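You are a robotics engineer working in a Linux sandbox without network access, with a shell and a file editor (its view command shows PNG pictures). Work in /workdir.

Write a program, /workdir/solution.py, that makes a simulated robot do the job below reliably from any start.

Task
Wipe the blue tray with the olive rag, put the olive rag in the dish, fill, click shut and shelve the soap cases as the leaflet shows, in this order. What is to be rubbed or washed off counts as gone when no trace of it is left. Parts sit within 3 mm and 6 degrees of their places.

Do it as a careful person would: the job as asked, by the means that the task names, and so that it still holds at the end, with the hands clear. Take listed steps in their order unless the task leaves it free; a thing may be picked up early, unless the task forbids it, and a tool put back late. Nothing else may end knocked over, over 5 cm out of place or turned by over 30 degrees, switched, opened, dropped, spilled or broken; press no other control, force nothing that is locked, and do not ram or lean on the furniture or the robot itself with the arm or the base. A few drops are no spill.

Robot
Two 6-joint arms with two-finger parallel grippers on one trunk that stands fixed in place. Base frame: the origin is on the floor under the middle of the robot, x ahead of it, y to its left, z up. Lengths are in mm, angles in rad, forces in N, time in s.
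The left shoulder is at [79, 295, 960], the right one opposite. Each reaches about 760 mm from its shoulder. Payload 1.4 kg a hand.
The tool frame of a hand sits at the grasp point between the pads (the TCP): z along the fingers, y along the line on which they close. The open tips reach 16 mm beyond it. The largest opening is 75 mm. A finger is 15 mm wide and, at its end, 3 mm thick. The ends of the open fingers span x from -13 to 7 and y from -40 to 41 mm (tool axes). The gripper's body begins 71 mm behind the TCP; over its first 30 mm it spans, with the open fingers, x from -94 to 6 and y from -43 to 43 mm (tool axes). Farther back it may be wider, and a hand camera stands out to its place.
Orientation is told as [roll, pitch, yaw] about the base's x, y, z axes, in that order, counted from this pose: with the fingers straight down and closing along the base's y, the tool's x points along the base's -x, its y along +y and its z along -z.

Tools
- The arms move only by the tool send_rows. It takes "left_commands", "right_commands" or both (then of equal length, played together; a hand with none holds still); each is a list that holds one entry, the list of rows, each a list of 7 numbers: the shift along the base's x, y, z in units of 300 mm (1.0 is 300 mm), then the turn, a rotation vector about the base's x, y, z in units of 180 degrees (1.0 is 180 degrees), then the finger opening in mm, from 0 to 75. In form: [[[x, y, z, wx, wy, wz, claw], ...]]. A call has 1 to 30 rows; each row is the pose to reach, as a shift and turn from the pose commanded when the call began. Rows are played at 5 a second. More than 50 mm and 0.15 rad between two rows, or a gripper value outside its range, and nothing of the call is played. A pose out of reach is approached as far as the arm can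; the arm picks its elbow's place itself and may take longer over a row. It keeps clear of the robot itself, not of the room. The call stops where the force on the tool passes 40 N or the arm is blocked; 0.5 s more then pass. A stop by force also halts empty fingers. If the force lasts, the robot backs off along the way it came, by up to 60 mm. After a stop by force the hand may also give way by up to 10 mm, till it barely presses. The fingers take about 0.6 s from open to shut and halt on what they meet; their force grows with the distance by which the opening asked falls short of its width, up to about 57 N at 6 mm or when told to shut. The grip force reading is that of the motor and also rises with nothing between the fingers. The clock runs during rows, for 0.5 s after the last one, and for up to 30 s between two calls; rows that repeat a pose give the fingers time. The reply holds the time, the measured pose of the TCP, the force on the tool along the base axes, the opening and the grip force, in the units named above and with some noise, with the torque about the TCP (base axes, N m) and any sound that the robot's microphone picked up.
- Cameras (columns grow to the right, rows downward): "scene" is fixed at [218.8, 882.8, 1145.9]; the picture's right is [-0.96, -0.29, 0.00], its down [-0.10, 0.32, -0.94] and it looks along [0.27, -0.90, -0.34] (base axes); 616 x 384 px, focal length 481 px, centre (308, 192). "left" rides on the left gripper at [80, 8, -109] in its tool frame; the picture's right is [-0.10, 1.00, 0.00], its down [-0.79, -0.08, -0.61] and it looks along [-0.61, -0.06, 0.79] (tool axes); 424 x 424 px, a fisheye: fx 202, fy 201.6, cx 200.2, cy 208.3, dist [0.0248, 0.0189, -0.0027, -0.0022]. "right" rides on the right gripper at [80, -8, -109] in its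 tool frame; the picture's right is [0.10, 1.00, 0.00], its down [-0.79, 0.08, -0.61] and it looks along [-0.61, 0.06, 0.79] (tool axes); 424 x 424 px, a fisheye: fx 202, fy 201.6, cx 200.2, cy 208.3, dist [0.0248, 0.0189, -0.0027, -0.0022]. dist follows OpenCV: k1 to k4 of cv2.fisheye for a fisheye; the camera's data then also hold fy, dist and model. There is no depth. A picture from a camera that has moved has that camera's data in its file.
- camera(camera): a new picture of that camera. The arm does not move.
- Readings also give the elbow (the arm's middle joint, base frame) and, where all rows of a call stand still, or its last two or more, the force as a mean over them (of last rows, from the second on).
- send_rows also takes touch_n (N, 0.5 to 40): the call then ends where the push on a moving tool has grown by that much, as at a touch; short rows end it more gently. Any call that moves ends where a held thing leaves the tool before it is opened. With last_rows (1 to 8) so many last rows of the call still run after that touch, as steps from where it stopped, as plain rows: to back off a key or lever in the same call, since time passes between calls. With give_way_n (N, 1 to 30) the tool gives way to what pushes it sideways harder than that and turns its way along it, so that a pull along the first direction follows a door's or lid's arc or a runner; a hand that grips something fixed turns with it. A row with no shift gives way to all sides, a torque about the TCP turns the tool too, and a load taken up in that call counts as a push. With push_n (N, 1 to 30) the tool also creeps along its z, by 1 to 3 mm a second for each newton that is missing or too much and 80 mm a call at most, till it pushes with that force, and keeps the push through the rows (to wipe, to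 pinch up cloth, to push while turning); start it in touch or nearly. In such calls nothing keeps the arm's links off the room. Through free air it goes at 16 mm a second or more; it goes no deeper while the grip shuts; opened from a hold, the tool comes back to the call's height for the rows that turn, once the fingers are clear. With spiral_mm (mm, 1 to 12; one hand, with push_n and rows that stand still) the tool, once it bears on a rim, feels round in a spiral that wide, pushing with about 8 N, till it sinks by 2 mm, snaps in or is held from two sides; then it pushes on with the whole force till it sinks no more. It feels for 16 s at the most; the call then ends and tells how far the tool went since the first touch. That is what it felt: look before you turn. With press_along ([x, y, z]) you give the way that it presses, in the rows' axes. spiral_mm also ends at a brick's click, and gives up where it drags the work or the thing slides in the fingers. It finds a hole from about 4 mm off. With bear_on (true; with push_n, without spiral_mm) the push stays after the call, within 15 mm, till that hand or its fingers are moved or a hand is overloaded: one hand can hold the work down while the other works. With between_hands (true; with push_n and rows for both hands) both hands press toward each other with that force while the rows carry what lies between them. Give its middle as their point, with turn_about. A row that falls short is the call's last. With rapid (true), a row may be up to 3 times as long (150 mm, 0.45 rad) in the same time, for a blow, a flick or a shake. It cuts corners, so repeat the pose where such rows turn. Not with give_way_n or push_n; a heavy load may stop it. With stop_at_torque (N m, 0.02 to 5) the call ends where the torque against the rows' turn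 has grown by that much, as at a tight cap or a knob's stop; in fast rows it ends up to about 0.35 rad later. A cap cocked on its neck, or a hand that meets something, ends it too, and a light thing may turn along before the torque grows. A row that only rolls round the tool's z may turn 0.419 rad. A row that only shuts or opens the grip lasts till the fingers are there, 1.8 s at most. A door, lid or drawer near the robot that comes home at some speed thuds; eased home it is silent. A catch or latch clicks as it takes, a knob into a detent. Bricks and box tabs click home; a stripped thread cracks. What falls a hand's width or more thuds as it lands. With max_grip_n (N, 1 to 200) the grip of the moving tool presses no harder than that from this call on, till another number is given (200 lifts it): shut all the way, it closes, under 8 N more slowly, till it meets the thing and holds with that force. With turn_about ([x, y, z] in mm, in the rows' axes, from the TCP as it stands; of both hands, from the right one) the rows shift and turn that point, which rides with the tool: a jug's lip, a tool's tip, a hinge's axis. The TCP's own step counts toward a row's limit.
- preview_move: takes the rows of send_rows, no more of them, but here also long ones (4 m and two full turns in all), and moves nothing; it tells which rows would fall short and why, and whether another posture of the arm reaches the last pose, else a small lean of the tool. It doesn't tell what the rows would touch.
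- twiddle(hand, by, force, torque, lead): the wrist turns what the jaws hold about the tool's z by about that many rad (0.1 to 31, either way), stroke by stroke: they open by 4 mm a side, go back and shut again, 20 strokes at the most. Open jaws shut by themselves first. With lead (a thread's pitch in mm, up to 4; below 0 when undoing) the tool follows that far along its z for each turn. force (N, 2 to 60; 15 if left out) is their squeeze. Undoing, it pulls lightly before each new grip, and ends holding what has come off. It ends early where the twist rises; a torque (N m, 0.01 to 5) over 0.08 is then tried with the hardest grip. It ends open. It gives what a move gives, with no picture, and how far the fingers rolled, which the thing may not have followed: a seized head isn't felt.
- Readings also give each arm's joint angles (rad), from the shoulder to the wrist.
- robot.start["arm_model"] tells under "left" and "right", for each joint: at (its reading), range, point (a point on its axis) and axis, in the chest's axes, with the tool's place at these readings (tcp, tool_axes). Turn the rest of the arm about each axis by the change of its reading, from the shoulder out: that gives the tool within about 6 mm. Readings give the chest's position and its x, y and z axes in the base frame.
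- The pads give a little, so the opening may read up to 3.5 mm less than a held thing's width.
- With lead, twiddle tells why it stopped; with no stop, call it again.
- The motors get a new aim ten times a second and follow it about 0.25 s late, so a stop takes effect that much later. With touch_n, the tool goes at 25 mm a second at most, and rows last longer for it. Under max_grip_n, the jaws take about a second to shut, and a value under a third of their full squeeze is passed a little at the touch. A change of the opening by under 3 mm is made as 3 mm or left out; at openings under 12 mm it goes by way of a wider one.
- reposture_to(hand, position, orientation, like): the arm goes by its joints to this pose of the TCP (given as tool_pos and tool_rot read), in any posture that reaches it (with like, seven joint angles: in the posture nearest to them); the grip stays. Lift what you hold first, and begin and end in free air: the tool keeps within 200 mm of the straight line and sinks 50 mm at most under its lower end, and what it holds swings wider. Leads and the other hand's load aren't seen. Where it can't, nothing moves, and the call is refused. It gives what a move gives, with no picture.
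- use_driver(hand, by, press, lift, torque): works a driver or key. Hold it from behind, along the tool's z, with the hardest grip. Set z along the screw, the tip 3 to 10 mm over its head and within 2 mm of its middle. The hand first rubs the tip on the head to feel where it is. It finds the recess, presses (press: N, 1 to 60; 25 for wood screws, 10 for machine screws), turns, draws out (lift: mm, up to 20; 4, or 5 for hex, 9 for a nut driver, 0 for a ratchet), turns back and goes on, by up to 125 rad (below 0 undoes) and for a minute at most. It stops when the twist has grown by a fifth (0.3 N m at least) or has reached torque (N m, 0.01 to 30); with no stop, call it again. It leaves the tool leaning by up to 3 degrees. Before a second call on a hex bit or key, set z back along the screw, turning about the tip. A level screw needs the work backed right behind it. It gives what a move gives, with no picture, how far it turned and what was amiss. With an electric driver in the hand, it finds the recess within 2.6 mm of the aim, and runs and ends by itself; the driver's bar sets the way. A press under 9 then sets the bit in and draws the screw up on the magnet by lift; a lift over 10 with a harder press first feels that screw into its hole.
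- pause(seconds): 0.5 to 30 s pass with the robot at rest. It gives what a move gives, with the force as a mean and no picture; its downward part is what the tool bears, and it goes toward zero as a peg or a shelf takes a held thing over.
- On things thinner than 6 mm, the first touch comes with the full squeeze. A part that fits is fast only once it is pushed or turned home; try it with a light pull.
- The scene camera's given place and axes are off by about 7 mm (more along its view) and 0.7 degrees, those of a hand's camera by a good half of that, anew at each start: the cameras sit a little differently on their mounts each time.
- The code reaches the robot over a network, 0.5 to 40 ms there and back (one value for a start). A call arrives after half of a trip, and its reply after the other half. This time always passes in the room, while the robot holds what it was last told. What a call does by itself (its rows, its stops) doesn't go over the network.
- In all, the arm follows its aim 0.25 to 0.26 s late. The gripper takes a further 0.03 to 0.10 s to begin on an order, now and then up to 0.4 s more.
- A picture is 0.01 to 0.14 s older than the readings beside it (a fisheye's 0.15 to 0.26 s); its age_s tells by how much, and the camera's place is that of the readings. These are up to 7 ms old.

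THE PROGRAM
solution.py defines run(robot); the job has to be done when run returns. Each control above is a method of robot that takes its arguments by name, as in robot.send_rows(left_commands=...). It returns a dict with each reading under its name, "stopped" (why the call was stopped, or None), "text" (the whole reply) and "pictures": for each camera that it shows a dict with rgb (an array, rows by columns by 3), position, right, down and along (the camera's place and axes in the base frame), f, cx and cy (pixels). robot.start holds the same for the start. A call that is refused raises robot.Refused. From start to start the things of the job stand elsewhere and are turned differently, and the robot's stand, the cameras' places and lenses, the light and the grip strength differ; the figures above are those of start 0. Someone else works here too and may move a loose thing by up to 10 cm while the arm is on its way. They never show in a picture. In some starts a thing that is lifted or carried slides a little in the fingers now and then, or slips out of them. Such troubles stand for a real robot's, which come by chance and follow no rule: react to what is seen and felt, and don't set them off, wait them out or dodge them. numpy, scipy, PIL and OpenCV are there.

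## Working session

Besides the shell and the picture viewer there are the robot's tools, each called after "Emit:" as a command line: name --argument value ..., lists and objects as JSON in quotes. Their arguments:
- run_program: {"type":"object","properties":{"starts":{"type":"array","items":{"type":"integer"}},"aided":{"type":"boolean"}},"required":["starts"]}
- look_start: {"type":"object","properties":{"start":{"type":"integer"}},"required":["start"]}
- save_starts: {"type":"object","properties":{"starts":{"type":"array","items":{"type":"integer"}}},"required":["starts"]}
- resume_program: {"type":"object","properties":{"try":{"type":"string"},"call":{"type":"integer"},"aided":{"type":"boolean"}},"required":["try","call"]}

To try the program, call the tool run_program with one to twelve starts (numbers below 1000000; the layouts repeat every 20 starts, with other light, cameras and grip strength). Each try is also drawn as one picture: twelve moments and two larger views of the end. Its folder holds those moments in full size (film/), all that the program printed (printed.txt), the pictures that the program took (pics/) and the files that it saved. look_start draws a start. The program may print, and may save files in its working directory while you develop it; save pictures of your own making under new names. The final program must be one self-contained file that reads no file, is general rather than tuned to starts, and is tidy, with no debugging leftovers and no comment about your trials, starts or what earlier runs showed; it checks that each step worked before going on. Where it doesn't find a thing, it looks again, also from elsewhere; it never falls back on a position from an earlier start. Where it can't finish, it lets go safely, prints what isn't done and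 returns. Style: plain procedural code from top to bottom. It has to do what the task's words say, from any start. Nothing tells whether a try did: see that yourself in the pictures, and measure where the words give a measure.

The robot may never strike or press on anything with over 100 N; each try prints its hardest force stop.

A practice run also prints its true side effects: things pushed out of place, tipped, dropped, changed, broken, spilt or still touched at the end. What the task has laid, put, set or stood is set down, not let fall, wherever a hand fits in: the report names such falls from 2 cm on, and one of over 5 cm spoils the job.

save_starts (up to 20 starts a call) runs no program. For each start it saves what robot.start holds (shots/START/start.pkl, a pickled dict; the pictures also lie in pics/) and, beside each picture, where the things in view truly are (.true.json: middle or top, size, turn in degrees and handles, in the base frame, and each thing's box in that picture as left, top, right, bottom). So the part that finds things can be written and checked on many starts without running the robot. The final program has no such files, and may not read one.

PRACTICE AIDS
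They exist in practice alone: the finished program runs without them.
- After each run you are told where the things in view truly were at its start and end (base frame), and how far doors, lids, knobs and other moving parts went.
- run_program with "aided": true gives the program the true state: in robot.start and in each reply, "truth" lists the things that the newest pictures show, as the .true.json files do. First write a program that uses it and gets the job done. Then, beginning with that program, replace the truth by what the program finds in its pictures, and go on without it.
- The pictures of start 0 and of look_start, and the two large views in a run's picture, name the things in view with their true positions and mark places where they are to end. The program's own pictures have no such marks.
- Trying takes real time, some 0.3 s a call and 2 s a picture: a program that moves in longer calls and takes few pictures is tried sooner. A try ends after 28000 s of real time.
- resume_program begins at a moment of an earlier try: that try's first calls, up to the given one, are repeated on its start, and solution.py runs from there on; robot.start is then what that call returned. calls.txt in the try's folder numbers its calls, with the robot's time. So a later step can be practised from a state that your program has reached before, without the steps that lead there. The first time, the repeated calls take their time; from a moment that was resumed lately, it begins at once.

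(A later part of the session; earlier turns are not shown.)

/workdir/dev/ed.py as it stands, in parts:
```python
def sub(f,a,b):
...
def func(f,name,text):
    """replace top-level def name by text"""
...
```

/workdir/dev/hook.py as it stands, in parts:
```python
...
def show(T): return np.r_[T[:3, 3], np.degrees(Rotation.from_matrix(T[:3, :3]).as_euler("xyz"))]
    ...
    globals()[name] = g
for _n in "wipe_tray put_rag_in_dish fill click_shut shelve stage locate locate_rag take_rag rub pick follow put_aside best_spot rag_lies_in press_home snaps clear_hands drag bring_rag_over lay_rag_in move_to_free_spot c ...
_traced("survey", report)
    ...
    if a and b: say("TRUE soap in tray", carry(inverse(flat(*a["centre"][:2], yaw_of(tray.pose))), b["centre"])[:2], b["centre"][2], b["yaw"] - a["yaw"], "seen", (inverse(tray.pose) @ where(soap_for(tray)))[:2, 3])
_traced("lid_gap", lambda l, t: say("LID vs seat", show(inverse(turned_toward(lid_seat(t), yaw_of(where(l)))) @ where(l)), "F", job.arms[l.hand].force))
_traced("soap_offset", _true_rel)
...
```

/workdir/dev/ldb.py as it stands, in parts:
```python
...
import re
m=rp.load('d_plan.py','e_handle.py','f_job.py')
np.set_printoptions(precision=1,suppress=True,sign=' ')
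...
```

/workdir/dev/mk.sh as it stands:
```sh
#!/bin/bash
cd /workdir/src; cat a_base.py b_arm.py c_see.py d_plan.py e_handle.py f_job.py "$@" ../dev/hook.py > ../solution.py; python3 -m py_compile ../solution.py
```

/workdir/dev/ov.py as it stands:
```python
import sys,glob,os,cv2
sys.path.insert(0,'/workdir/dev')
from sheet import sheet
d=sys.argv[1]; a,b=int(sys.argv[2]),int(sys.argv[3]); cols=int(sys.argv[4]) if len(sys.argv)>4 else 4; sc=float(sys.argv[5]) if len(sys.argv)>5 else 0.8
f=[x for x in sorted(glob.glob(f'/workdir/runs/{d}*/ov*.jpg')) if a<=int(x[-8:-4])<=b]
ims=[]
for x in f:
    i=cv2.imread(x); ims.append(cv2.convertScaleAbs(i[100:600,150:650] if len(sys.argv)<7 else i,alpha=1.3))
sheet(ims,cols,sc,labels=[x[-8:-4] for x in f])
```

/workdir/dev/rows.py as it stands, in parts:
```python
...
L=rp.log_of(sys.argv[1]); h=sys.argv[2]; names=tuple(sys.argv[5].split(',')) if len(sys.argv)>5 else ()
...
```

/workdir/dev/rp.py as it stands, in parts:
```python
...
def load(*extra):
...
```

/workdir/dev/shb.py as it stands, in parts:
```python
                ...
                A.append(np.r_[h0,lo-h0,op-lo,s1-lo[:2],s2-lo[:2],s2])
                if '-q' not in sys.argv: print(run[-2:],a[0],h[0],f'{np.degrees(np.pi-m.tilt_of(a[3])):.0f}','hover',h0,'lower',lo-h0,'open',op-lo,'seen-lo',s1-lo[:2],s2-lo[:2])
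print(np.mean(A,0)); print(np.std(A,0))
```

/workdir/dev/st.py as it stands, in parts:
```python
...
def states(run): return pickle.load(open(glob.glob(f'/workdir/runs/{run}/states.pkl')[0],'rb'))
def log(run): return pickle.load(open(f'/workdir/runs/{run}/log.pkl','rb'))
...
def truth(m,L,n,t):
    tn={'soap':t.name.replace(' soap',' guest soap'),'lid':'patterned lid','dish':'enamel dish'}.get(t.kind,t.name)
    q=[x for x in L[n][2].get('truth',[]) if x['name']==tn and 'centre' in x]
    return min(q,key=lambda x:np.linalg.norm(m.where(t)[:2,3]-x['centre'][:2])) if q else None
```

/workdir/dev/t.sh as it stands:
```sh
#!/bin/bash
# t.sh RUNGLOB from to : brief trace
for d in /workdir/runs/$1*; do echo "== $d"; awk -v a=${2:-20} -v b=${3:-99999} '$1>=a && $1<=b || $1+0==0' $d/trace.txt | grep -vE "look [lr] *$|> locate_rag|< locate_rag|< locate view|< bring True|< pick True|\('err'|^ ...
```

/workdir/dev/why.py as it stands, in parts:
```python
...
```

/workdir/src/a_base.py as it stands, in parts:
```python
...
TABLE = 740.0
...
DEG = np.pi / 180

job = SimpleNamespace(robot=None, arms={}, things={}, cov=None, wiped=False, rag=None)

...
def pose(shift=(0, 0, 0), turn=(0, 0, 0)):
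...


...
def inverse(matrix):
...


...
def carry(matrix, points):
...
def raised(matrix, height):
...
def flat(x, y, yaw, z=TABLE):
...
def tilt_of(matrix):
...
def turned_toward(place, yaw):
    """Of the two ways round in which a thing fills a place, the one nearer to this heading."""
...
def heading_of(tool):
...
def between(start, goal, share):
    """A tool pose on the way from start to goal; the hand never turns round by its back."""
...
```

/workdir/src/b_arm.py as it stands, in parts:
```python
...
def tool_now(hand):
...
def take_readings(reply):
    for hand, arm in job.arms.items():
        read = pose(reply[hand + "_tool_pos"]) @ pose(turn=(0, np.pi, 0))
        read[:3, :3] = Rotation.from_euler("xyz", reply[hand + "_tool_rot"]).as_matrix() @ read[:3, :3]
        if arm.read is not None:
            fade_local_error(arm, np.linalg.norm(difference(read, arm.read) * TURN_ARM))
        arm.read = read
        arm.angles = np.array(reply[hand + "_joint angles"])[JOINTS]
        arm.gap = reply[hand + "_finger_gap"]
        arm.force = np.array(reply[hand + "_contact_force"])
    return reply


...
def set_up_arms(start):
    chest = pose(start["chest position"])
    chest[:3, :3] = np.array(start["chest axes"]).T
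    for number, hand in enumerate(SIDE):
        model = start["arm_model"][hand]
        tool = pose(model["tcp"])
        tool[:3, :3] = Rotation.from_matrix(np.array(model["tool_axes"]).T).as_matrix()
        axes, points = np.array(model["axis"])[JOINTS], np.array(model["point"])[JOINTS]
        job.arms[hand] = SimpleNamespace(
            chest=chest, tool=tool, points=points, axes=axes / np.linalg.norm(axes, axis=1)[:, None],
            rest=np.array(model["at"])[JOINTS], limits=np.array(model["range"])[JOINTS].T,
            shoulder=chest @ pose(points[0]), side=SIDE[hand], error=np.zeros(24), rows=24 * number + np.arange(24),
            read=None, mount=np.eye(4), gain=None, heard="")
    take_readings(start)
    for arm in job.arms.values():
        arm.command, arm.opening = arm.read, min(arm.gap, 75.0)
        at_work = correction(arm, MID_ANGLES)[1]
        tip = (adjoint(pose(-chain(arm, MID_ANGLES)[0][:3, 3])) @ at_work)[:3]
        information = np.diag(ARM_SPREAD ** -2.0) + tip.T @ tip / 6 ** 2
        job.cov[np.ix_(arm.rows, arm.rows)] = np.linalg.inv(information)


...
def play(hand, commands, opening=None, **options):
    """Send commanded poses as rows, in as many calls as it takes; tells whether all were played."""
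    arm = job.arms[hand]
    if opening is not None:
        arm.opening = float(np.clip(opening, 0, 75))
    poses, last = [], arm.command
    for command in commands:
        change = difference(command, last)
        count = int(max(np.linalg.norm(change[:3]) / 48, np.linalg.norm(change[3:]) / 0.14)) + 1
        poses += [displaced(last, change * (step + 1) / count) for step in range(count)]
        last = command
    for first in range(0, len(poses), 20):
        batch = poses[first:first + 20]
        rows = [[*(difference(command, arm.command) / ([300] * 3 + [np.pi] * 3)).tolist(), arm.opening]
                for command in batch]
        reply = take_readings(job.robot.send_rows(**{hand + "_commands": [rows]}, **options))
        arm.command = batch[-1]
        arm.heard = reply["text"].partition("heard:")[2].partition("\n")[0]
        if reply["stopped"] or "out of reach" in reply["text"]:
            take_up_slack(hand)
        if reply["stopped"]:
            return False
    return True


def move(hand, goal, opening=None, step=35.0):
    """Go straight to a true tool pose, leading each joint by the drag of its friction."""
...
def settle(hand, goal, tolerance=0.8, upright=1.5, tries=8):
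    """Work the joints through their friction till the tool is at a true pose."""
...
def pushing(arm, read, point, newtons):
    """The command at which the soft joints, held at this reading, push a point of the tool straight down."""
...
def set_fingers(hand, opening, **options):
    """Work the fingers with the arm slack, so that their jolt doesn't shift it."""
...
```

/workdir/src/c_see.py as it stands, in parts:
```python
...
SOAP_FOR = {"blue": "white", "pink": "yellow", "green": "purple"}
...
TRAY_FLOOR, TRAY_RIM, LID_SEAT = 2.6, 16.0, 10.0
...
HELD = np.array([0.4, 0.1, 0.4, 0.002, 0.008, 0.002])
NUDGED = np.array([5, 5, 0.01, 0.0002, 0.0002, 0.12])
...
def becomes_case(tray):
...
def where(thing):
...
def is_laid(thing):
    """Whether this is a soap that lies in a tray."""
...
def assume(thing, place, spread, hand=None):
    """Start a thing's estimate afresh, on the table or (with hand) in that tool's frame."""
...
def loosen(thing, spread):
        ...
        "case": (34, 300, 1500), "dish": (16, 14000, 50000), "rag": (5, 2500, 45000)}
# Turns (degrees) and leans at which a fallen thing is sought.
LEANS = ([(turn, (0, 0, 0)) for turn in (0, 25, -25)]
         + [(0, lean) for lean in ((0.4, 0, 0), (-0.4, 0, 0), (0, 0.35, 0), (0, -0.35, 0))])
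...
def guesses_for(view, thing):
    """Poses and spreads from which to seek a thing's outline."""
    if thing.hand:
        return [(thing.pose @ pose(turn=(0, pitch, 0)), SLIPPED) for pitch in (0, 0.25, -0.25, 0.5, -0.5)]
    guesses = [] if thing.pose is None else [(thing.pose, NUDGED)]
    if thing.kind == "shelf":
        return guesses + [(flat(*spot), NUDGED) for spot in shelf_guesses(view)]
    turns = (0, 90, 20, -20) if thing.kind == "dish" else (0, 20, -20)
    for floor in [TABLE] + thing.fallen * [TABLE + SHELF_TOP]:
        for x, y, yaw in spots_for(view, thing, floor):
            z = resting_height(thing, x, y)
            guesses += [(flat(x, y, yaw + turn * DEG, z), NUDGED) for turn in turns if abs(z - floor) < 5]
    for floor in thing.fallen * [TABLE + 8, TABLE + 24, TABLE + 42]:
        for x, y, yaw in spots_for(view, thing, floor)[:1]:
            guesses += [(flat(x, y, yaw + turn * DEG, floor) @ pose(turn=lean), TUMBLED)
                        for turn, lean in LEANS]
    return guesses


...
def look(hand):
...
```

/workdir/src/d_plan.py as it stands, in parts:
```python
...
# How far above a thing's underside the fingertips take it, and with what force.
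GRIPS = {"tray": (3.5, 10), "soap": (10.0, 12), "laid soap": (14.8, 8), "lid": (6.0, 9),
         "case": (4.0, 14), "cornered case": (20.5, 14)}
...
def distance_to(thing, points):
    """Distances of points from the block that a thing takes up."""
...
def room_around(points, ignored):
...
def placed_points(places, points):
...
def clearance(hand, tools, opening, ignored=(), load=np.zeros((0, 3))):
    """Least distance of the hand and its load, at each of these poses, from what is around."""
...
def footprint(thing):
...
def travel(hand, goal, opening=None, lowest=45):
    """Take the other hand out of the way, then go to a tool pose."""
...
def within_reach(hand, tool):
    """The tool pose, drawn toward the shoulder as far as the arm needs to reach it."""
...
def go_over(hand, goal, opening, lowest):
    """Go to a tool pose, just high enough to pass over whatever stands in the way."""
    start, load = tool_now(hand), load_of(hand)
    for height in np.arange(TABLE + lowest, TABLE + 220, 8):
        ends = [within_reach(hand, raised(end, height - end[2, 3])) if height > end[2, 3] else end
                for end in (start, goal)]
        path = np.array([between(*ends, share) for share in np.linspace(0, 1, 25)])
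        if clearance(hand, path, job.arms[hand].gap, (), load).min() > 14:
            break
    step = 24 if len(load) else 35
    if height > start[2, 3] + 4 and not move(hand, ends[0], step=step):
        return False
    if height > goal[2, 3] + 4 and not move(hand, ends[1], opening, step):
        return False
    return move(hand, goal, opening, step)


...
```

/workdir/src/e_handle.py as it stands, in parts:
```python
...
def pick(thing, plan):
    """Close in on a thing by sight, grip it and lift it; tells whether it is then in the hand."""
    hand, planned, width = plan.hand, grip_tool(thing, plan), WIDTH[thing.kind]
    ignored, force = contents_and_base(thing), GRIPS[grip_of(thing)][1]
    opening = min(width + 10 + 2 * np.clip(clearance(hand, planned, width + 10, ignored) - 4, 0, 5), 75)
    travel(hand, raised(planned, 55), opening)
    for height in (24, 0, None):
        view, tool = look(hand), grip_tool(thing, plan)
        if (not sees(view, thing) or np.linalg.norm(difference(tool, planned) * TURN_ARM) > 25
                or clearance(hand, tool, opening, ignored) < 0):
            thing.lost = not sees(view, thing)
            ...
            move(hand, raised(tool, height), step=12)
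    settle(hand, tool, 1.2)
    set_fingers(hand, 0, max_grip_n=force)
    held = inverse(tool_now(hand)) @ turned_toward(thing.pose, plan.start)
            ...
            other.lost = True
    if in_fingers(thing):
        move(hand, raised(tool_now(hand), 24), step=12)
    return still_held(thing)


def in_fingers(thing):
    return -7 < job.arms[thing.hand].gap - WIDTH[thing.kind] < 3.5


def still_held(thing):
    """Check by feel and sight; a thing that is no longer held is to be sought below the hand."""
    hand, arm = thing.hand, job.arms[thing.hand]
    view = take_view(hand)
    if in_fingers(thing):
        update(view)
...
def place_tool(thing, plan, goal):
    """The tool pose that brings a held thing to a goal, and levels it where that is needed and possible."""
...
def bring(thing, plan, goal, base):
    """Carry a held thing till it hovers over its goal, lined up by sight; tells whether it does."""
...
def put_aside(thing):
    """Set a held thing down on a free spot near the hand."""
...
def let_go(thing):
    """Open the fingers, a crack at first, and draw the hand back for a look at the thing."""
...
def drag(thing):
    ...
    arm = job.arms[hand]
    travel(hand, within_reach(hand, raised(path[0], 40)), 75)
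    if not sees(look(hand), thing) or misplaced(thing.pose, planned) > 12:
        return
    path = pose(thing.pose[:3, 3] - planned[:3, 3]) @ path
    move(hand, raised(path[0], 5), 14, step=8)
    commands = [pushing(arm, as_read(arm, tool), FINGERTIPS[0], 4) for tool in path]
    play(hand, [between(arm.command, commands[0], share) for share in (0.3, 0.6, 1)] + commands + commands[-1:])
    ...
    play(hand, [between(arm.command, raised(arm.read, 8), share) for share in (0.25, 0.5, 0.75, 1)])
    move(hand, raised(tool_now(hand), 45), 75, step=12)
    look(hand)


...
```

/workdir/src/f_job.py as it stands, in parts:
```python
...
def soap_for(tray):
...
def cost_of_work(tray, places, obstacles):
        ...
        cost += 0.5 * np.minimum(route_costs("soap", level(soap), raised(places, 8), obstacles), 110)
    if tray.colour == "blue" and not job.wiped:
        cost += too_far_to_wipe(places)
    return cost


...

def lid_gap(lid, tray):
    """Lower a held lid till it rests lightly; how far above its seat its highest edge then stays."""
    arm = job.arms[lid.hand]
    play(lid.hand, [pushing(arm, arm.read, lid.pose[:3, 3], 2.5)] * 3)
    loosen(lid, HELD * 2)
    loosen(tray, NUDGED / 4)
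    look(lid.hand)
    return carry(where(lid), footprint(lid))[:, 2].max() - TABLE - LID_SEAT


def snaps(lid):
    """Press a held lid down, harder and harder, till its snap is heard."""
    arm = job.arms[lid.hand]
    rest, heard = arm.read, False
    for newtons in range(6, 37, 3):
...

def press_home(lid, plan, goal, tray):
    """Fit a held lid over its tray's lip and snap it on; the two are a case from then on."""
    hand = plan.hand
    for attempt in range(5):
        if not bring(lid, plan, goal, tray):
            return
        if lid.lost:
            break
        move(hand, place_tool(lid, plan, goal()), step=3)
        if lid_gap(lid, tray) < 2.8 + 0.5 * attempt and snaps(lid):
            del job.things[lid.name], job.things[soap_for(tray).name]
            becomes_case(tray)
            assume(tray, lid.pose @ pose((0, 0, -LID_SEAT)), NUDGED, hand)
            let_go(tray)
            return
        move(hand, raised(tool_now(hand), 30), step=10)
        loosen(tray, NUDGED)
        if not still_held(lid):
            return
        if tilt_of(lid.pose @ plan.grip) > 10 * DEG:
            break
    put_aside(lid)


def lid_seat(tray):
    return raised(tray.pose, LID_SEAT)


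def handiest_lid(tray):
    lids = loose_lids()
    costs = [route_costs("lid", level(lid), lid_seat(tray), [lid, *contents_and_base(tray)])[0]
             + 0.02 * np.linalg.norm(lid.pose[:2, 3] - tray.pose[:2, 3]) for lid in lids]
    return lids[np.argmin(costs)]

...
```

View /workdir/view/s.png

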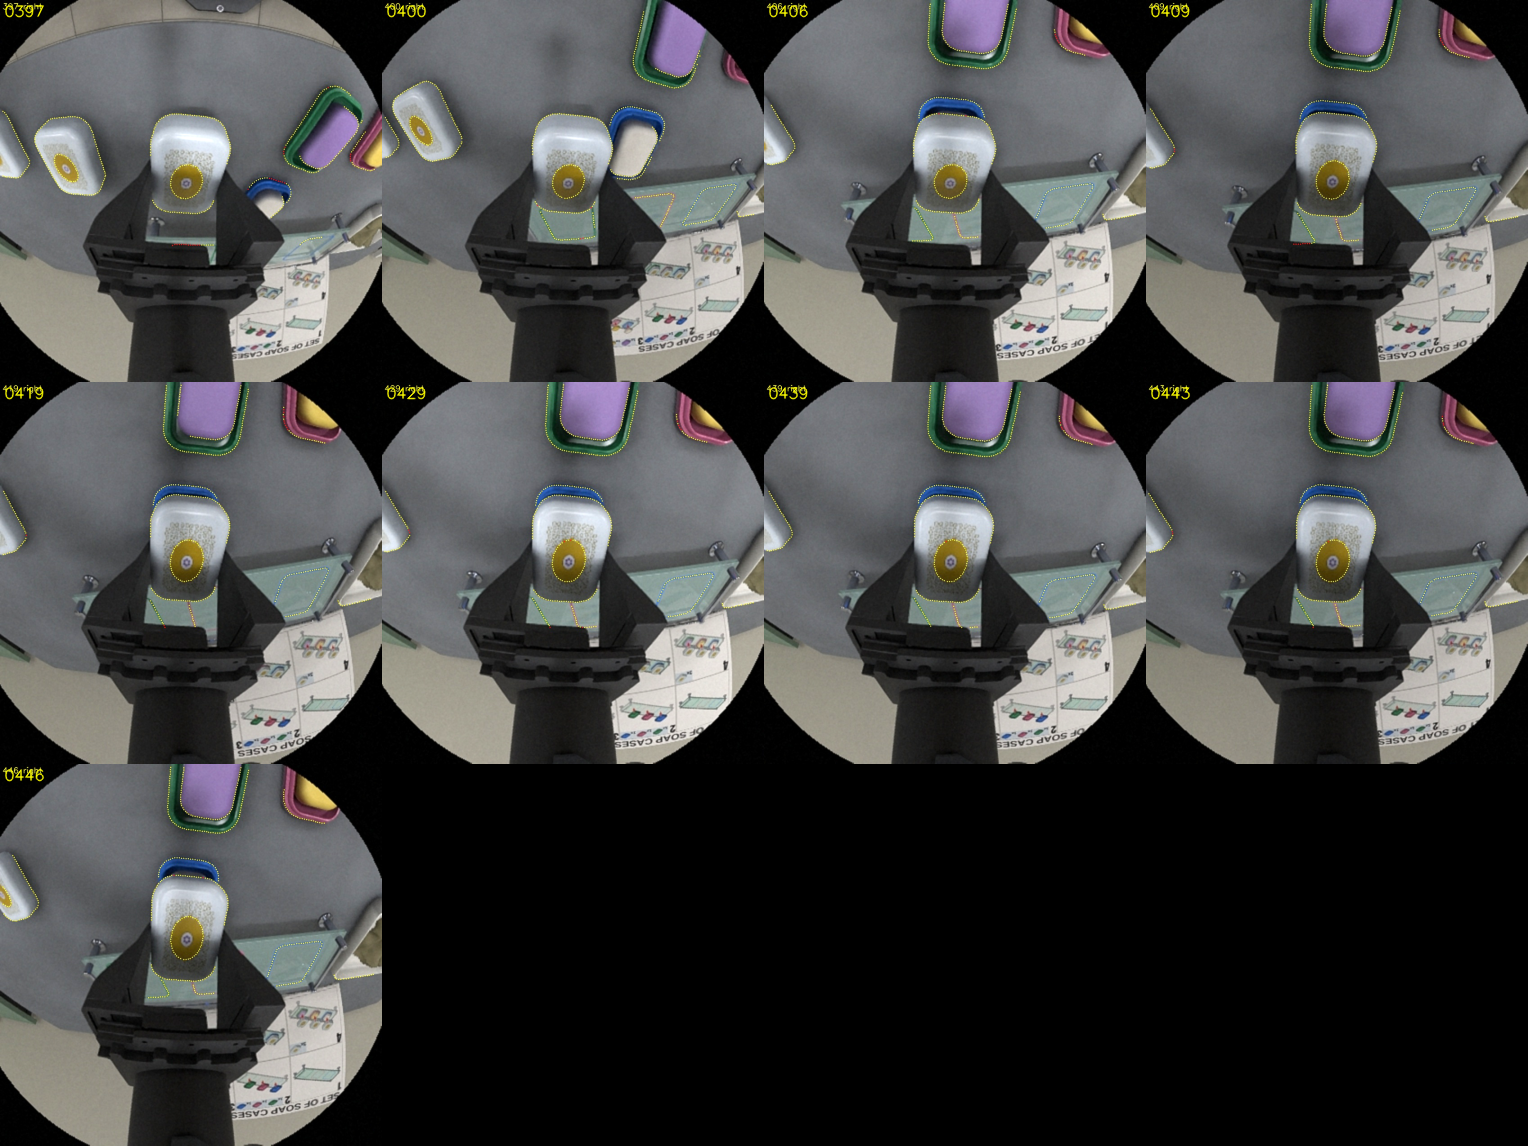

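```bash
cd /workdir; dev/t.sh 020_start13 205 275 | cut -c1-150 | head -40; python3 dev/ov.py 020_start13 212 262 4 0.45 full; cd dev; python3 ldb.py ../runs/020_start{13,14,19} | cut -c1-150
```

```text
== /workdir/runs/020_start13
 205 look l green:0.93 bluet:0.41 LOST lid 1 
 205 vs goal [ 0.7 0.8 5.2 0.1 -0.4 -0.1] gap 55.4
 206 > let_go green tray
 212 look l lid1:0.65 JUMP blue tray:[-5.6 5.9 0. -0. 0. 4.3]
 212 lies at [386.5 55.6 740. -0. 0. -60.2]
 212 > best_spot green tray 
 212 < best_spot [ 385. -406. 740. 0. 0. 0.] 89.67
 212 > move_to_free_spot purple soap 
 212 > best_spot purple soap 
 212 < best_spot [ 481. -392. 740. 0. 0. 15.] inf
 212 > drag purple soap
 221 REPLY send_rows stopped in row 4 (right hand): the held thing left the tool; the commanded pose is now the measured one ['stopped in row 4 (right
 225 look r JUMP purple soap:[ 6. -8.3 0. 0. -0. -0.1]
 225 > soap_offset green tray
 225 < soap_offset inf
 225 TRUE soap in tray [321.9 74.8] 750.0 41.0 seen [320.6 78.9]
 225 > stage green tray
 225 > best_spot green tray 
 225 < best_spot [ 385. -406. 740. 0. 0. 0.] 89.72
 225 > move_to_free_spot purple soap 
 225 > best_spot purple soap 
 225 < best_spot [ 513. -294. 740. 0. 0. -15.] inf
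 225 > drag purple soap
 234 look r JUMP purple soap:[10.9 -7.3 0. -0. -0. -0.1]
 234 > soap_offset green tray
 234 < soap_offset inf
 234 TRUE soap in tray [321.9 74.6] 750.0 41.0 seen [320.6 78.7]
 234 > stage green tray
 234 > best_spot green tray 
 234 < best_spot [ 529. -392. 740. 0. 0. 45.] 89.70
 234 > move_to_free_spot purple soap 
 234 > best_spot purple soap 
 234 < best_spot [ 481. -406. 740. 0. 0. -45.] inf
 234 > drag purple soap
 243 look r LOST purple soap 
 243 > locate purple soap
 246 look r JUMP purple soap:[ 33.7 120.5 0. 0. -0. -0.9]
 246 > soap_offset green tray
 246 < soap_offset inf
13 345 r gap 1.56 hover [-0.5 -0.1 20.5] lower [ 2.8  0.8 -8.2] radial [ 2.9 -0.7] pitch [ 0.1 -0.5  0. ]
13 401 r gap 4.57 hover [ 0.5 -0.1 22.1] lower [-0.1  0.7 -8.7] radial [ 0.1  0.7] pitch [-0.4  0.1 -0.1]
13 424 r gap 5.74 hover [-0.3  0.6 19.9] lower [ 1.   1.3 -4.6] radial [ 1.4  0.9] pitch [ 0.1 -0.7 -0.3]
13 453 r gap 5.99 hover [-0.6 -0.1 18.7] lower [ 1.7  2.  -3.6] radial [ 2.2  1.3] pitch [-0.1 -0.5 -0.2]
13 487 r gap 6.93 hover [  0.2   0.   22.3] lower [ 2.8  1.7 -6.5] radial [ 3.2  0.7] pitch [ 0.3 -0.7 -0.1]
13 512 r gap 6.09 hover [-0.8  0.4 21.1] lower [ 3.4  2.7 -5.9] radial [ 4.1  1.4] pitch [-0.  -0.5  0.1]
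13 597 l gap 1.64 hover [-0.4 -1.4 19.6] lower [-0.9 -0.3 -7.5] radial [-0.3 -0.9] pitch [-0.5 -0.9  0.1]
13 662 r gap 1.63 hover [-0.3 -0.  21. ] lower [ 0.4  0.7 -9.8] radial [-0.5  0.6] pitch [-0.1  0.  -0. ]
14 511 r gap 5.33 hover [-0.2  0.4 21.5] lower [ 1.8  1.2 -6.1] radial [ 2.   0.8] pitch [-0.2 -0.5  0.1]
14 531 r gap 1.61 hover [  0.1   0.8  22.6] lower [ -0.4   0.  -10.8] radial [-0.4  0.1] pitch [ 0.1 -0.1 -0. ]
14 582 r gap 1.49 hover [  0.2   0.7  22.3] lower [ -0.1  -0.7 -11.2] radial [-0.4 -0.6] pitch [ 0.2  0.1  0.1]
14 630 r gap 1.24 hover [  0.2   0.6  19.4] lower [ 0.  -0.2 -8.6] radial [ 0.1 -0.2] pitch [ 0.1 -0.2  0. ]
19 420 r gap 5.87 hover [  0.7   0.3  20.7] lower [ 0.7  1.8 -5.5] radial [ 1.4  1.4] pitch [ 0.4 -0.3 -0. ]
19 439 r gap 1.59 hover [-0.6  0.3 20.6] lower [ 1.  -0.  -9.1] radial [ 0.9 -0.4] pitch [-0.   0.3 -0.2]
19 492 r gap 0.54 hover [-0.2 -0.3 21. ] lower [  0.4   0.4 -10.9] radial [ 0.5  0.1] pitch [-0.2  0.3 -0.1]
[ 1.1  0.3] [ 1.4  0.8]
```

View /workdir/view/s.png

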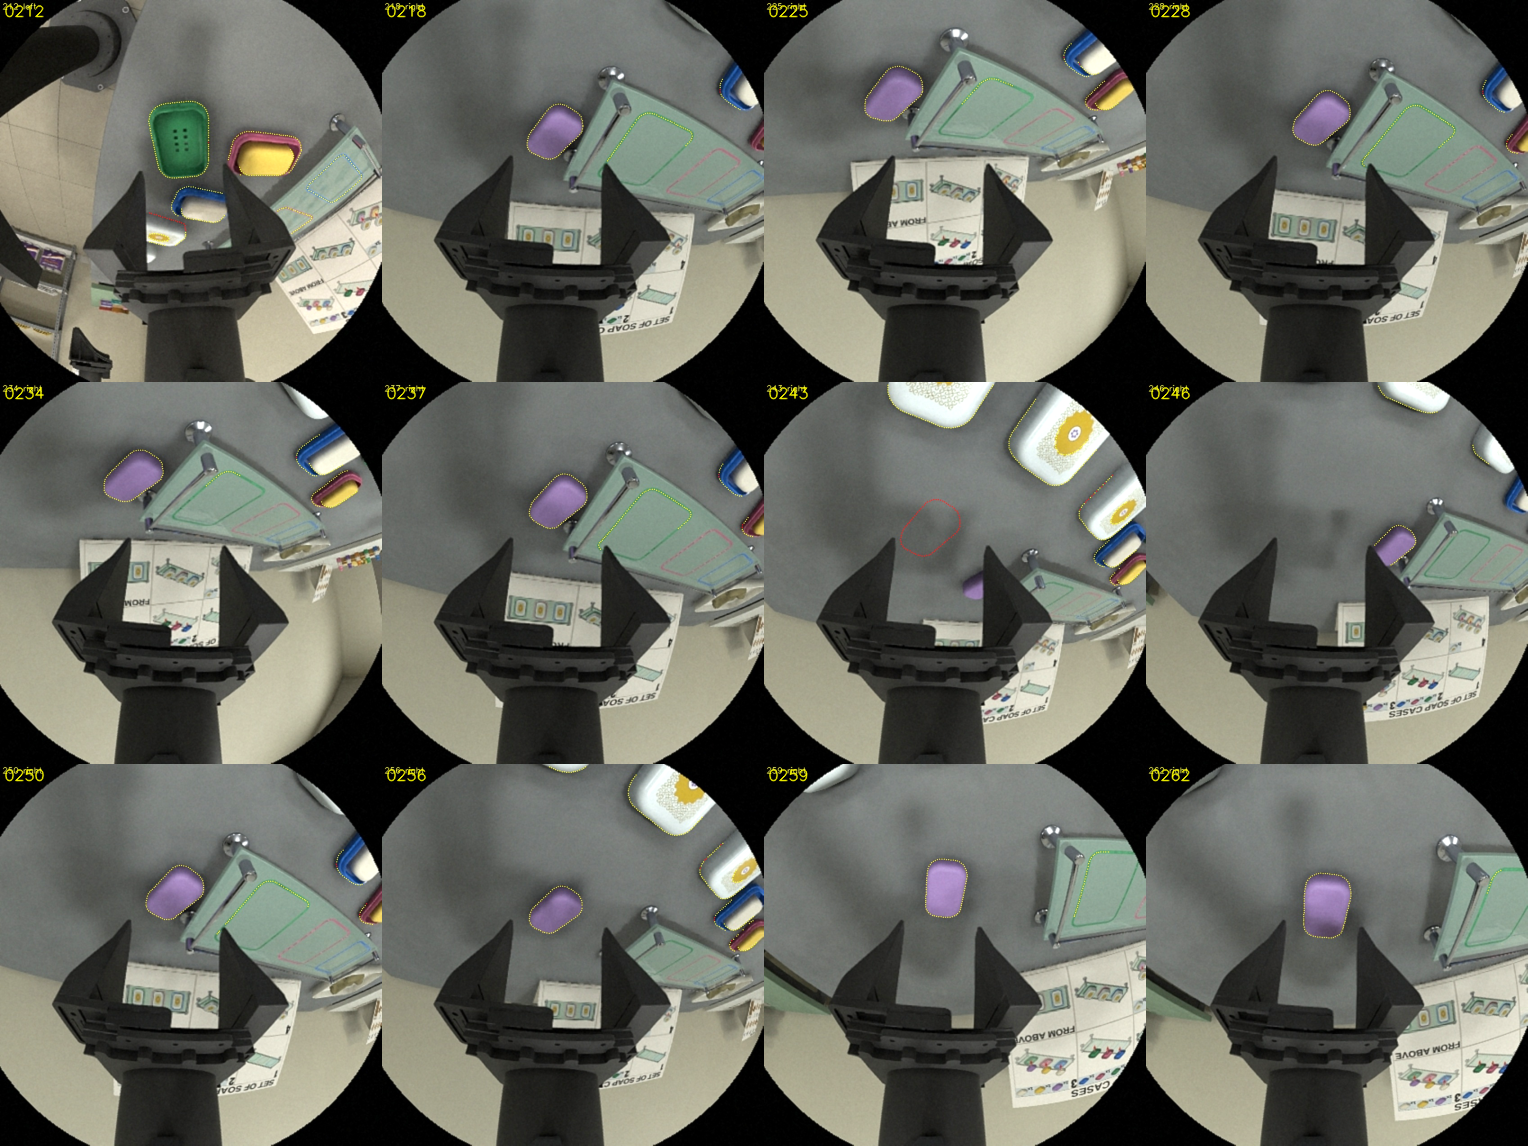

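```bash
cd /workdir/dev; for r in "219 223" "229 232" "238 241" "251 254"; do python3 rows.py 020_start13 right $r | cut -c1-150; echo; done; python3 - <<'EOF'
from st import *
m=rp.load('d_plan.py')
S={s[0]:s for s in states('020_start13')}; L=log('020_start13')
for n in (218,228,237,250):
    s=S[n]; print(n,'tool true',rp.show(s[3]),'read',L[n-1][2]['right_tool_pos'],'soap',rp.show(s[4]['purple soap'][0]),'shelf',rp.show(s[4]['shelf'][0]))
print(L[221][2]['text'][:300])
EOF
```

```text
219 [ 603.6 -175.2  790.2] [  2.5 -19.2   7.7] F [-6.6 -2.5  2.8] gap 41.9 0.2 cmd [ -1.3  -1.6 -38.8] 
220 [ 598.3 -172.8  788.5] [ 15.3 -35.    8.6] F [14.3 24.7 -0.6] gap 18.8 10.1 cmd [ -72.2 -103.7  -13.2] 
221 [ 594.7 -165.9  797.1] [ 17.  -35.5   9.2] F [1.2 2.8 0.3] gap 14.5 0.8 cmd [ 70.9 115.4  35.9] 
222 [ 596.3 -162.3  798.5] [ 17.7 -36.1   9.2] F [-0.3  0.4  0.5] gap 14.5 0.1 cmd reposture_to 
223 [ 595.9 -161.3  839.2] [ 17.6 -35.6   9.3] F [ 0.  -0.4 -1. ] gap 74.6 0.0 cmd [ 4.2  3.8 53.6] 

229 [ 603.5 -175.7  791. ] [  2.5 -19.8  12.6] F [4.3 1.9 5.8] gap 44.9 0.3 cmd [ -2.6   0.4 -39.2] 
230 [ 593.6 -172.1  792.5] [ 14.  -35.7  15.9] F [11.  20.6 -4. ] gap 15.8 6.7 cmd [ -71.3 -104.2  -12.7] 
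231 [ 590.8 -166.2  800.8] [ 14.9 -36.8  16.5] F [-2.1 -0.3  1. ] gap 14.9 0.2 cmd [ 66.1 115.2  39.8] 
232 [ 589.  -166.1  841. ] [ 15.  -36.3  16.5] F [ 0.   0.2 -0.2] gap 74.6 0.1 cmd [-0.3  6.  52.4] 

238 [ 601.8 -178.8  804.3] [  2.5 -19.7  12.4] F [-4.9 -1.1  7.8] gap 44.6 0.0 cmd [ -1.9   0.8 -39.3] 
239 [ 528.4 -285.9  756.1] [  1.8 -15.6  12.1] F [ 4.2  1.4 -0.2] gap 12.9 0.1 cmd [ -71.1 -104.2  -12.4] 
240 [ 524.5 -285.7  757.1] [  2.1 -14.6  12.1] F [ 0.   0.1 -0.8] gap 12.9 0.1 cmd [0.7 1.5 3.3] 
241 [ 524.  -284.8  798.2] [  2.2 -13.9  12.2] F [-1.4  0.6 -0.9] gap 74.2 0.0 cmd [-0.8 -0.  44.2] 

251 [ 603.  -179.6  793.2] [  1.4 -19.5  12.5] F [-3.1 -0.5  1.9] gap 26.4 0.1 cmd [ -0.9   2.5 -35.3] 
252 [ 547.3 -278.1  773.9] [  1.9 -20.   12.6] F [3.  1.7 4.1] gap 14.5 0.7 cmd [ -71.1 -104.4  -12.3] 
253 [ 545.1 -277.7  776.3] [  2.2 -19.2  12.6] F [ 1.9  0.5 -0.4] gap 14.5 0.1 cmd [19.2  9.2 21.3] 
254 [ 543.5 -277.2  815.9] [  2.3 -18.5  12.6] F [-0.6 -0.5 -0.3] gap 74.9 0.2 cmd [ 0.6  0.2 45.9] 

218 tool true [ 599.8 -179.4  815.3  180.    19.6 -170.1] read [600.1, -184.8, 813.8] soap [ 614.5 -183.5  740.    -0.     0.   -19.3] shelf [592.3   9.9 740.   -0.    0.   -0. ]
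228 tool true [ 607.  -179.4  826.6 -179.7   21.2 -165.3] read [606.7, -184.7, 824.6] soap [ 614.4 -182.8  740.    -0.     0.   -19.3] shelf [592.2  10.4 740.   -0.   -0.   -0. ]
237 tool true [ 606.  -179.7  826.1 -179.8   21.1 -164.9] read [605.8, -185.5, 824.0] soap [ 614.4 -182.5  740.    -0.     0.   -19.2] shelf [592.   10.8 740.   -0.   -0.    0. ]
250 tool true [ 601.6 -181.5  818.1  179.9   20.  -165.1] read [601.4, -186.9, 815.9] soap [ 614.7 -182.7  740.    -0.    -0.   -19.5] shelf [592.   10.8 740.   -0.   -0.    0. ]
time_s: 287.2
left_tool_pos: [304.2, 403.9, 950.0]
left_tool_rot: [0.038, -0.021, -0.003]
left_contact_force: [-0.4, -0.8, 0.0]
left_torque: [-0.01, -0.02, -0.03]
left_finger_gap: 67.7
left_finger_force: 0.0
left_joint angles: [-0.33, 0.108, 0.0, 1.827, 1.173, 1.599, -0.333]
left_elbow: [106.0, 315.
```

```bash
cd /workdir/dev; cat > spb.py <<'EOF'
"""soap picks and releases"""
from st import *
import re
m=rp.load('d_plan.py','e_handle.py','f_job.py')
np.set_printoptions(precision=1,suppress=True,sign=' ')
def read(L,h,i):
    while h+'_tool_pos' not in L[i][2] or L[i][0]=='camera': i-=1
    r=L[i][2]; R=m.pose(r[h+'_tool_pos'])@m.pose(turn=(0,np.pi,0)); R[:3,:3]=m.Rotation.from_euler('xyz',r[h+'_tool_rot']).as_matrix()@R[:3,:3]; return R
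for run in sys.argv[2:]:
    run=run.split('/')[-1]; L=log(run); S=states(run); idx=np.array([s[0] for s in S])
    for i,(n,k,r) in enumerate(L):
        if sys.argv[1]=='pick' and n=='send_rows' and k.get('max_grip_n')==8:
            s=S[np.searchsorted(idx,i)-1]; h=s[1]; at=lambda j:s[3]@m.inverse(read(L,h,s[0]))@read(L,h,j)
            nm=min((x for x in s[4] if 'soap' in x),key=lambda x:np.linalg.norm(s[4][x][0][:2,3]-at(i)[:2,3]))
            P=m.inverse(m.turned_toward(s[4][nm][0],m.heading_of(at(i))))
            print(run[-2:],i,h[0],nm[:3],'tips',m.carry(P@at(i-1),m.FINGERTIPS)[0],m.carry(P@at(i),m.FINGERTIPS)[0],'roll',round(np.degrees(at(i)[2,1]),1),'gap',r[h+'_finger_gap'],r[h+'_finger_force'],L[i+1][2][h+'_finger_gap'],'SLIP' if L[i+1][2]['stopped'] else '')
    if sys.argv[1]=='drop':
      for a,b,c in zip(S,S[1:],S[2:]):
        for nm,(T,h,k) in a[4].items():
            if k=='soap' and h and nm in b[4] and not b[4][nm][1] and b[4][nm][0][2,3]>741 and T[2,3]<760:
                tn={v:k for k,v in m.SOAP_FOR.items()}[nm.split()[0]]+' tray'
                P=lambda s:m.inverse(m.turned_toward(s[4][tn][0],m.heading_of(a[3])))
                at=lambda j:(P(a)@a[3]@m.inverse(read(L,h,a[0]))@read(L,h,j)@m.inverse(a[3])@T)
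                tr=lambda nme:[np.array(x['centre']) for x in L[a[0]][2].get('truth',[]) if x['name']==nme]
                q,w=tr(nm.replace(' soap',' guest soap')),tr(tn)
                print(run[-2:],a[0],h[0],nm[:3],f'{np.degrees(np.pi-m.tilt_of(a[3])):.0f}','held',rp.show(at(a[0]))[[0,1,2,4]],'true',(P(a)[:3,:3]@(q[0]-w[0]))-[0,0,2] if q and w else '','open',at(a[0]+3)[:3,3]-at(a[0])[:3,3],'end',(P(c)@c[4][nm][0])[:2,3] if nm in c[4] else '')
EOF
python3 spb.py pick ../runs/019_start{12,15} ../runs/020_start{3,14,17,19}; python3 spb.py drop ../runs/019_start{12,18} ../runs/020_start{3,14,19}
```

```text
12 201 l yel tips [-4.6  0.5 14.5] [-4.4  0.  14.3] roll -0.0 gap 37.4 8.7 37.4 
12 344 r pur tips [-6.7 -0.6 14.2] [-6.7 -0.6 14.2] roll 0.2 gap 37.8 7.4 37.8 
15 222 l yel tips [-6.1 -0.2 13.7] [-6.  -0.3 13.8] roll -0.1 gap 37.2 10.9 37.2 
15 342 l pur tips [-4.5  0.5 15.2] [-4.5  0.4 15.3] roll 0.0 gap 37.6 7.5 37.6 
15 380 l pur tips [-4.3  0.4 14.2] [-4.4  0.3 14.2] roll 0.1 gap 37.6 7.6 37.6 
t3 180 l whi tips [-6.8 -0.8 16.1] [-6.8 -0.9 16.1] roll -0.0 gap 37.3 9.0 37.3 
t3 293 l yel tips [-5.1  0.9 15.4] [-5.   1.  15.4] roll 0.1 gap 37.4 10.9 37.4 
14 230 l yel tips [-5.7 -1.5 15.2] [-5.7 -1.5 15.2] roll -0.1 gap 37.6 6.9 20.2 SLIP
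14 256 l yel tips [-6.3  1.  14.2] [-6.5  1.1 14.1] roll 0.2 gap 37.6 8.5 37.6 
14 427 l pur tips [-7.2  0.1 14.8] [-7.3 -0.1 14.9] roll 0.1 gap 37.6 6.3 37.6 
17 201 l yel tips [-5.5 -0.7 15.3] [-5.6 -0.8 15.3] roll -0.1 gap 37.4 7.6 19.8 SLIP
17 226 l yel tips [-4.4  1.  14.6] [-4.3  0.8 14.7] roll -0.1 gap 37.4 7.0 27.2 SLIP
17 251 l yel tips [-5.6  0.6 15.3] [-5.4  0.8 15.3] roll -0.1 gap 37.4 6.8 37.4 
19 175 l whi tips [-6.3 -0.6 14.2] [-6.  -0.7 14. ] roll -0.2 gap 37.5 7.5 37.5 
19 280 l yel tips [-6.4 -1.  15.1] [-6.2 -0.5 15.1] roll 0.1 gap 37.5 7.1 37.5 
12 133 r whi 10 held [ 0.3  0.1 10.  -1.7] true [  2.    0.9  10. ] open [-0.2 -0.2  0. ] end [ 1.1  0.9]
12 178 r yel 20 held [-0.8  0.1 10.3  0.5] true [-0.9  0.4 11. ] open [ 0.3  0.1  0.9] end [-2.   1.4]
12 217 l yel 10 held [-0.4  0.6  4.6  0.2] true [ 1.3  0.5  5. ] open [-0.1 -0.   0.1] end [ 0.1  0.3]
12 323 r pur 25 held [ 0.1  0.1  7.5 -0.6] true [-0.3  1.   8. ] open [-0.2  0.6 -0.1] end [-0.7  1.8]
12 360 r pur 10 held [-0.   0.5  4.6 -0.4] true [ 1.9  0.5  4. ] open [-0.6  0.6 -0.2] end [ 1.6  1.2]
18 137 r whi 20 held [-0.1 -0.2  4.6  2.4] true [ 4.1 -0.1  5. ] open [-0.5  0.2  0. ] end [ 4.6 -0.2]
18 173 r whi 10 held [ 0.1 -0.1  2.9 -1.4] true [ 2.2 -0.5  3. ] open [ 0.1 -0.3 -0.1] end [ 1.5 -0.1]
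18 237 r yel 10 held [ 0.5  2.1  8.3 -0.3] true [-0.9  1.8  9. ] open [ 0.1 -0.  -0.1] end [ 0.7  1.6]
18 320 r pur 25 held [ 0.5 -0.1  4.3  0.7] true [ 1.2  0.7  4. ] open [-0.1  0.  -0.1] end [ 0.6 -0.1]
t3 158 r whi 30 held [-0.6  0.7  3.7 16.1] true [ 2.9  0.9  9. ] open [-0.1  1.1  0. ] end [ 4.6 -0.3]
t3 196 l whi 10 held [-0.3 -0.1  3.8 -1. ] true [ 1.3 -0.7  4. ] open [-0.1 -0.1  0.1] end [ 1.1 -0.2]
t3 271 r yel 25 held [-0.4  0.8  9.2 -0.4] true [-0.5  0.9 10. ] open [-0.9  0.1 -0.3] end [-0.9  2.4]
t3 321 l yel 10 held [ 0.5  0.6  3.9 -1.4] true [ 0.9  0.5  5. ] open [-0.1  1.  -0.4] end [ 0.6  1.4]
t3 402 r pur 35 held [-0.3 -0.3 10.6 -1.2] true [-0.7 -1.2 11. ] open [-0.4 -0.8 -0.3] end [-0.7 -0.4]
14 132 r whi 10 held [-0.  -0.2  9.3 -1.6] true [ 1.8 -0.9  9. ] open [-0.   0.1 -0. ] end [ 1.2  1.2]
14 208 r yel 20 held [-0.5 -0.2  7.6  0.4] true [-1.4 -0.4  8. ] open [-1.3 -0.3 -1.1] end [-1.8 -1. ]
14 285 l yel 10 held [ 0.5  0.   4.9 -1.4] true [ 1.4  0.4  6. ] open [-0.1 -0.  -0. ] end [ 0.8 -0.5]
14 402 r pur 10 held [-0.5  0.4 13.   2.2] true [  3.5   0.7  11. ] open [-0.  -0.  -0.1] end [ 6.3  2. ]
14 460 l pur 11 held [-0.1 -0.5  7.1 -0.4] true [ 2.1 -0.7  7. ] open [-0.6  0.1  0.1] end [ 1.5 -0.6]
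19 153 r whi 10 held [ 3.2 -1.5 11.5 -1.6] true [ 4.8 -1.5 11. ] open [ 0.2 -0.1  0.1] end [ 5.2 -1.9]
19 194 l whi 10 held [-0.2 -0.3  5.8 -0.6] true [ 0.9 -0.3  6. ] open [ 0.5 -1.4  1.6] end [ 1.3  0.5]
19 258 r yel 25 held [-0.4  0.4  8.6  1. ] true [-1.   0.2 10. ] open [-0.7 -0.1 -0.2] end [-1.8  1.2]
19 297 l yel 10 held [-0.3  0.3  4.5 -1.3] true [ 0.  0.  5.] open [-0.5 -0.2 -0.4] end [ 0.4  0.9]
19 377 r pur 30 held [-0.3 -0.7 10.6 -0.7] true [ 0.4 -1.4 11. ] open [ 0.5  0.1  0.3] end [-0.5 -0.9]
```

```bash
cd /workdir/dev; cat > /tmp/e6.py <<'EOF'
import sys; sys.path.insert(0,'/workdir/dev')
from ed import *
# 1
sub('c_see.py','''    turns = (0, 90, 20, -20) if thing.kind == "dish" else (0, 20, -20)
''','')
sub('c_see.py','''            guesses += [(flat(x, y, yaw + turn * DEG, z), NUDGED) for turn in turns if abs(z - floor) < 5]
''','''            if abs(z - floor) < 5:
                guesses += [(flat(x, y, yaw + turn * DEG, z), NUDGED) for turn in TURNS]
''')
sub('c_see.py','''# Turns (degrees) and leans at which a fallen thing is sought.
''','''# Turns (degrees) from a patch's long side at which a thing is sought, and with them leans for a fallen one.
TURNS = (0, 23, -23, 90, 45, -45, 68, -68)
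''')
# 2
sub('f_job.py','''    if tray.colour == "blue" and not job.wiped:
''','''    if obstacles:
        cost += 100 * (room_around(placed_points(places, footprint(tray)), obstacles).min(axis=-1) < 8)
    if tray.colour == "blue" and not job.wiped:
''')
sub('e_handle.py','''    if in_fingers(thing):
        move(hand, raised(tool_now(hand), 24), step=12)
    return still_held(thing)
''','''    if in_fingers(thing):
        lift(thing)
    return still_held(thing)


def lift(thing):
    """Raise a gripped thing; one that stands at the shelf's edge is first drawn away from it."""
    hand, shelf, place = thing.hand, job.things["shelf"], where(thing)
    if place[2, 3] < TABLE + 20 and distance_to(shelf, carry(place, footprint(thing))).min() < 6:
        own = carry(inverse(shelf.pose), place[:3, 3])
        away = shelf.pose[:2, :2] @ (own - np.clip(own, shelf.hull.min(axis=0), shelf.hull.max(axis=0)))[:2]
        move(hand, pose((*10 * away / (np.linalg.norm(away) + 1e-6), 5)) @ tool_now(hand), step=6)
    move(hand, raised(tool_now(hand), 24), step=12)
''')
# 3
sub('b_arm.py','''        arm.heard = reply["text"].partition("heard:")[2].partition("\\n")[0]
''','')
sub('b_arm.py',''', gain=None, heard="")''',''', gain=None)''')
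sub('b_arm.py','''        arm.force = np.array(reply[hand + "_contact_force"])
    return reply
''','''    job.snapped |= "snap" in reply["text"].partition("heard:")[2].partition("\\n")[0]
    return reply
''')
sub('a_base.py','wiped=False, rag=None)','rag=None, wiped=False, snapped=False)')
# 4
sub('e_handle.py','''    travel(hand, within_reach(hand, raised(path[0], 40)), 75)
''','''    travel(hand, within_reach(hand, raised(path[0], 50)), 75)
''')
sub('e_handle.py','''    move(hand, raised(path[0], 5), 14, step=8)
''','''    set_fingers(hand, 14, max_grip_n=20)
    move(hand, raised(path[0], 5), step=8)
    settle(hand, raised(path[0], 5), 2, 2, tries=3)
''')
sub('e_handle.py','''    move(hand, raised(tool_now(hand), 45), 75, step=12)
''','''    move(hand, within_reach(hand, raised(tool_now(hand), 50)), step=12)
    set_fingers(hand, 75)
''')
sub('d_plan.py','''        if clearance(hand, path, job.arms[hand].gap, (), load).min() > 14:''','''        if clearance(hand, path, max(job.arms[hand].gap, opening or 0), (), load).min() > 14:''')
# 5
func('f_job.py','lid_gap','''
def lid_gap(lid, tray):
    """Lower a held lid till it rests lightly; how far above its seat its highest edge then stays."""
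    arm = job.arms[lid.hand]
    for newtons in (2.5, 5.5):
        play(lid.hand, [pushing(arm, arm.read, lid.pose[:3, 3], newtons)] * 3)
        loosen(lid, HELD * 2)
        loosen(tray, NUDGED / 4)
        look(lid.hand)
        gap = carry(where(lid), footprint(lid))[:, 2].max() - TABLE - LID_SEAT
        if not 2.8 < gap < 5.2:
            break
    return gap
''')
func('f_job.py','snaps','''
def press(lid):
    """Press a held lid down, harder and harder, till its snap is heard."""
    arm = job.arms[lid.hand]
    rest = arm.read
    for newtons in range(6, 37, 3):
        if job.snapped or np.linalg.norm(arm.read[:3, 3] - rest[:3, 3]) > 12:
            break
        if not play(lid.hand, [pushing(arm, rest, lid.pose[:3, 3], newtons)] * 3, max_grip_n=20):
            break
    play(lid.hand, [between(arm.command, arm.read, share) for share in (0.25, 0.5, 0.75, 1)])
''')
func('f_job.py','press_home','''
def press_home(lid, plan, goal, tray):
    """Fit a held lid over its tray's lip and snap it on; the two are a case from then on."""
    hand, allowance = plan.hand, np.zeros(3)

    def aim():
        return pose(allowance) @ goal()

    job.snapped = False
    for attempt in range(5):
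        if not bring(lid, plan, aim, tray):
            return
        if lid.lost:
            break
        settle(hand, raised(place_tool(lid, plan, aim()), 7.5), 0.65, 1.0, tries=5)
        move(hand, place_tool(lid, plan, aim()), step=3)
        if lid_gap(lid, tray) < 2.8 + 0.4 * attempt:
            press(lid)
        if job.snapped:
            del job.things[lid.name], job.things[soap_for(tray).name]
            becomes_case(tray)
            assume(tray, lid.pose @ pose((0, 0, -LID_SEAT)), NUDGED, hand)
            let_go(tray)
            return
        allowance[:2] -= np.clip(0.35 * (where(lid) - goal())[:2, 3], -0.7, 0.7)
        move(hand, raised(tool_now(hand), 30), step=10)
        loosen(tray, NUDGED)
        if not still_held(lid):
            return
        if tilt_of(lid.pose @ plan.grip) > 10 * DEG:
            break
    put_aside(lid)
''')
# 6
sub('d_plan.py','"laid soap": (14.8, 8)','"laid soap": (14.2, 11)')
sub('e_handle.py','    settle(hand, tool, 1.2)\n','    settle(hand, tool, 1.2, 0.7 if is_laid(thing) else 1.5)\n')
p='/workdir/dev/hook.py'; s=open(p).read()
s=s.replace(', "F", job.arms[l.hand].force','').replace('press_home snaps','press_home press')
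open(p,'w').write(s)
EOF
python3 /tmp/e6.py; ./mk.sh; python3 why.py 020_start16 "lid 3" 28 | tail -1; python3 - <<'EOF'
import pickle
L=pickle.load(open('/workdir/runs/020_start19/log.pkl','rb'))
print('text' in L[0][2])
for i,(n,k,r) in enumerate(L):
    if 'heard' in r.get('text',''): print(i,n,[l for l in r['text'].split('\n') if 'heard' in l])
EOF
python3 rows.py 020_start19 right 487 503 | cut -c1-130
```

```text
{'lid 3': np.float64(0.73)}
True
444 send_rows ['heard: snap']
489 send_rows ['heard: snap']
487 [396.3 132.8 785.7] [  0.6 -23.9   8.5] F [ 0.7 -0.3  0.5] gap 55.5 13.5 cmd pause 
488 []
489 [396.4 133.3 774.8] [  0.9 -24.2   8.4] F [ 0.1 -1.6  0.9] gap 55.6 10.9 cmd [ -0.1  -0.6 -15.3] snap
490 [396.6 132.7 774.3] [  0.9 -24.1   8.3] F [-1.  -0.4  1.8] gap 55.6 11.3 cmd [-4.8 -5.2 -7.1] 
491 [396.5 132.8 774.2] [  0.9 -24.1   8.3] F [-0.7 -0.1  0.9] gap 55.6 11.4 cmd pause 
492 []
493 [396.3 132.3 773.4] [  0.8 -24.    8.3] F [-1.4 -1.1  4.3] gap 55.3 21.3 cmd [ -8.4 -10.2 -16.6] 
494 [395.8 132.3 772.7] [  0.6 -23.7   8.5] F [-1.8 -2.7  7.9] gap 55.3 21.6 cmd [ -7.6  -8.7 -13.1] 
495 [395.1 132.  772.1] [  0.8 -23.8   8.4] F [-0.2  1.7 12.4] gap 55.3 21.4 cmd [ -7.8  -8.9 -12.6] 
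496 [394.9 131.5 771.4] [  0.6 -23.5   8.5] F [ 1.1  0.6 14.5] gap 55.3 20.8 cmd [ -8.   -9.2 -12. ] 
497 [394.  130.6 770.2] [  0.4 -23.4   8.6] F [-1.  -1.4 17.4] gap 55.3 21.0 cmd [ -8.1  -9.5 -11.5] 
498 [393.3 130.4 769.5] [  0.3 -23.4   8.7] F [ 0.8  0.6 20.1] gap 55.3 21.4 cmd [ -8.3  -9.7 -10.9] 
499 [392.3 128.6 767.2] [  0.  -23.    8.8] F [ 0.3  0.8 23.2] gap 55.4 21.0 cmd [ -8.5  -9.9 -10.3] 
500 [391.8 128.4 765.4] [ -0.4 -22.7   9. ] F [-0.6 -0.2 24.6] gap 55.7 23.3 cmd [ -8.6 -10.1  -9.7] 
501 [396.9 135.5 759.6] [  1.3 -24.2   8.1] F [2.6 3.3 4.9] gap 55.7 21.6 cmd [ -8.7 -10.2  -9.1] 
502 [397.6 135.5 760.1] [  1.5 -24.3   8. ] F [-1.6 -2.6  1.6] gap 55.7 22.0 cmd reposture_to 
503 [397.6 135.6 760.3] [  1.5 -24.4   8. ] F [0.7 0.9 1.7] gap 55.7 21.0 cmd [0.7 0.  0.5] 
```

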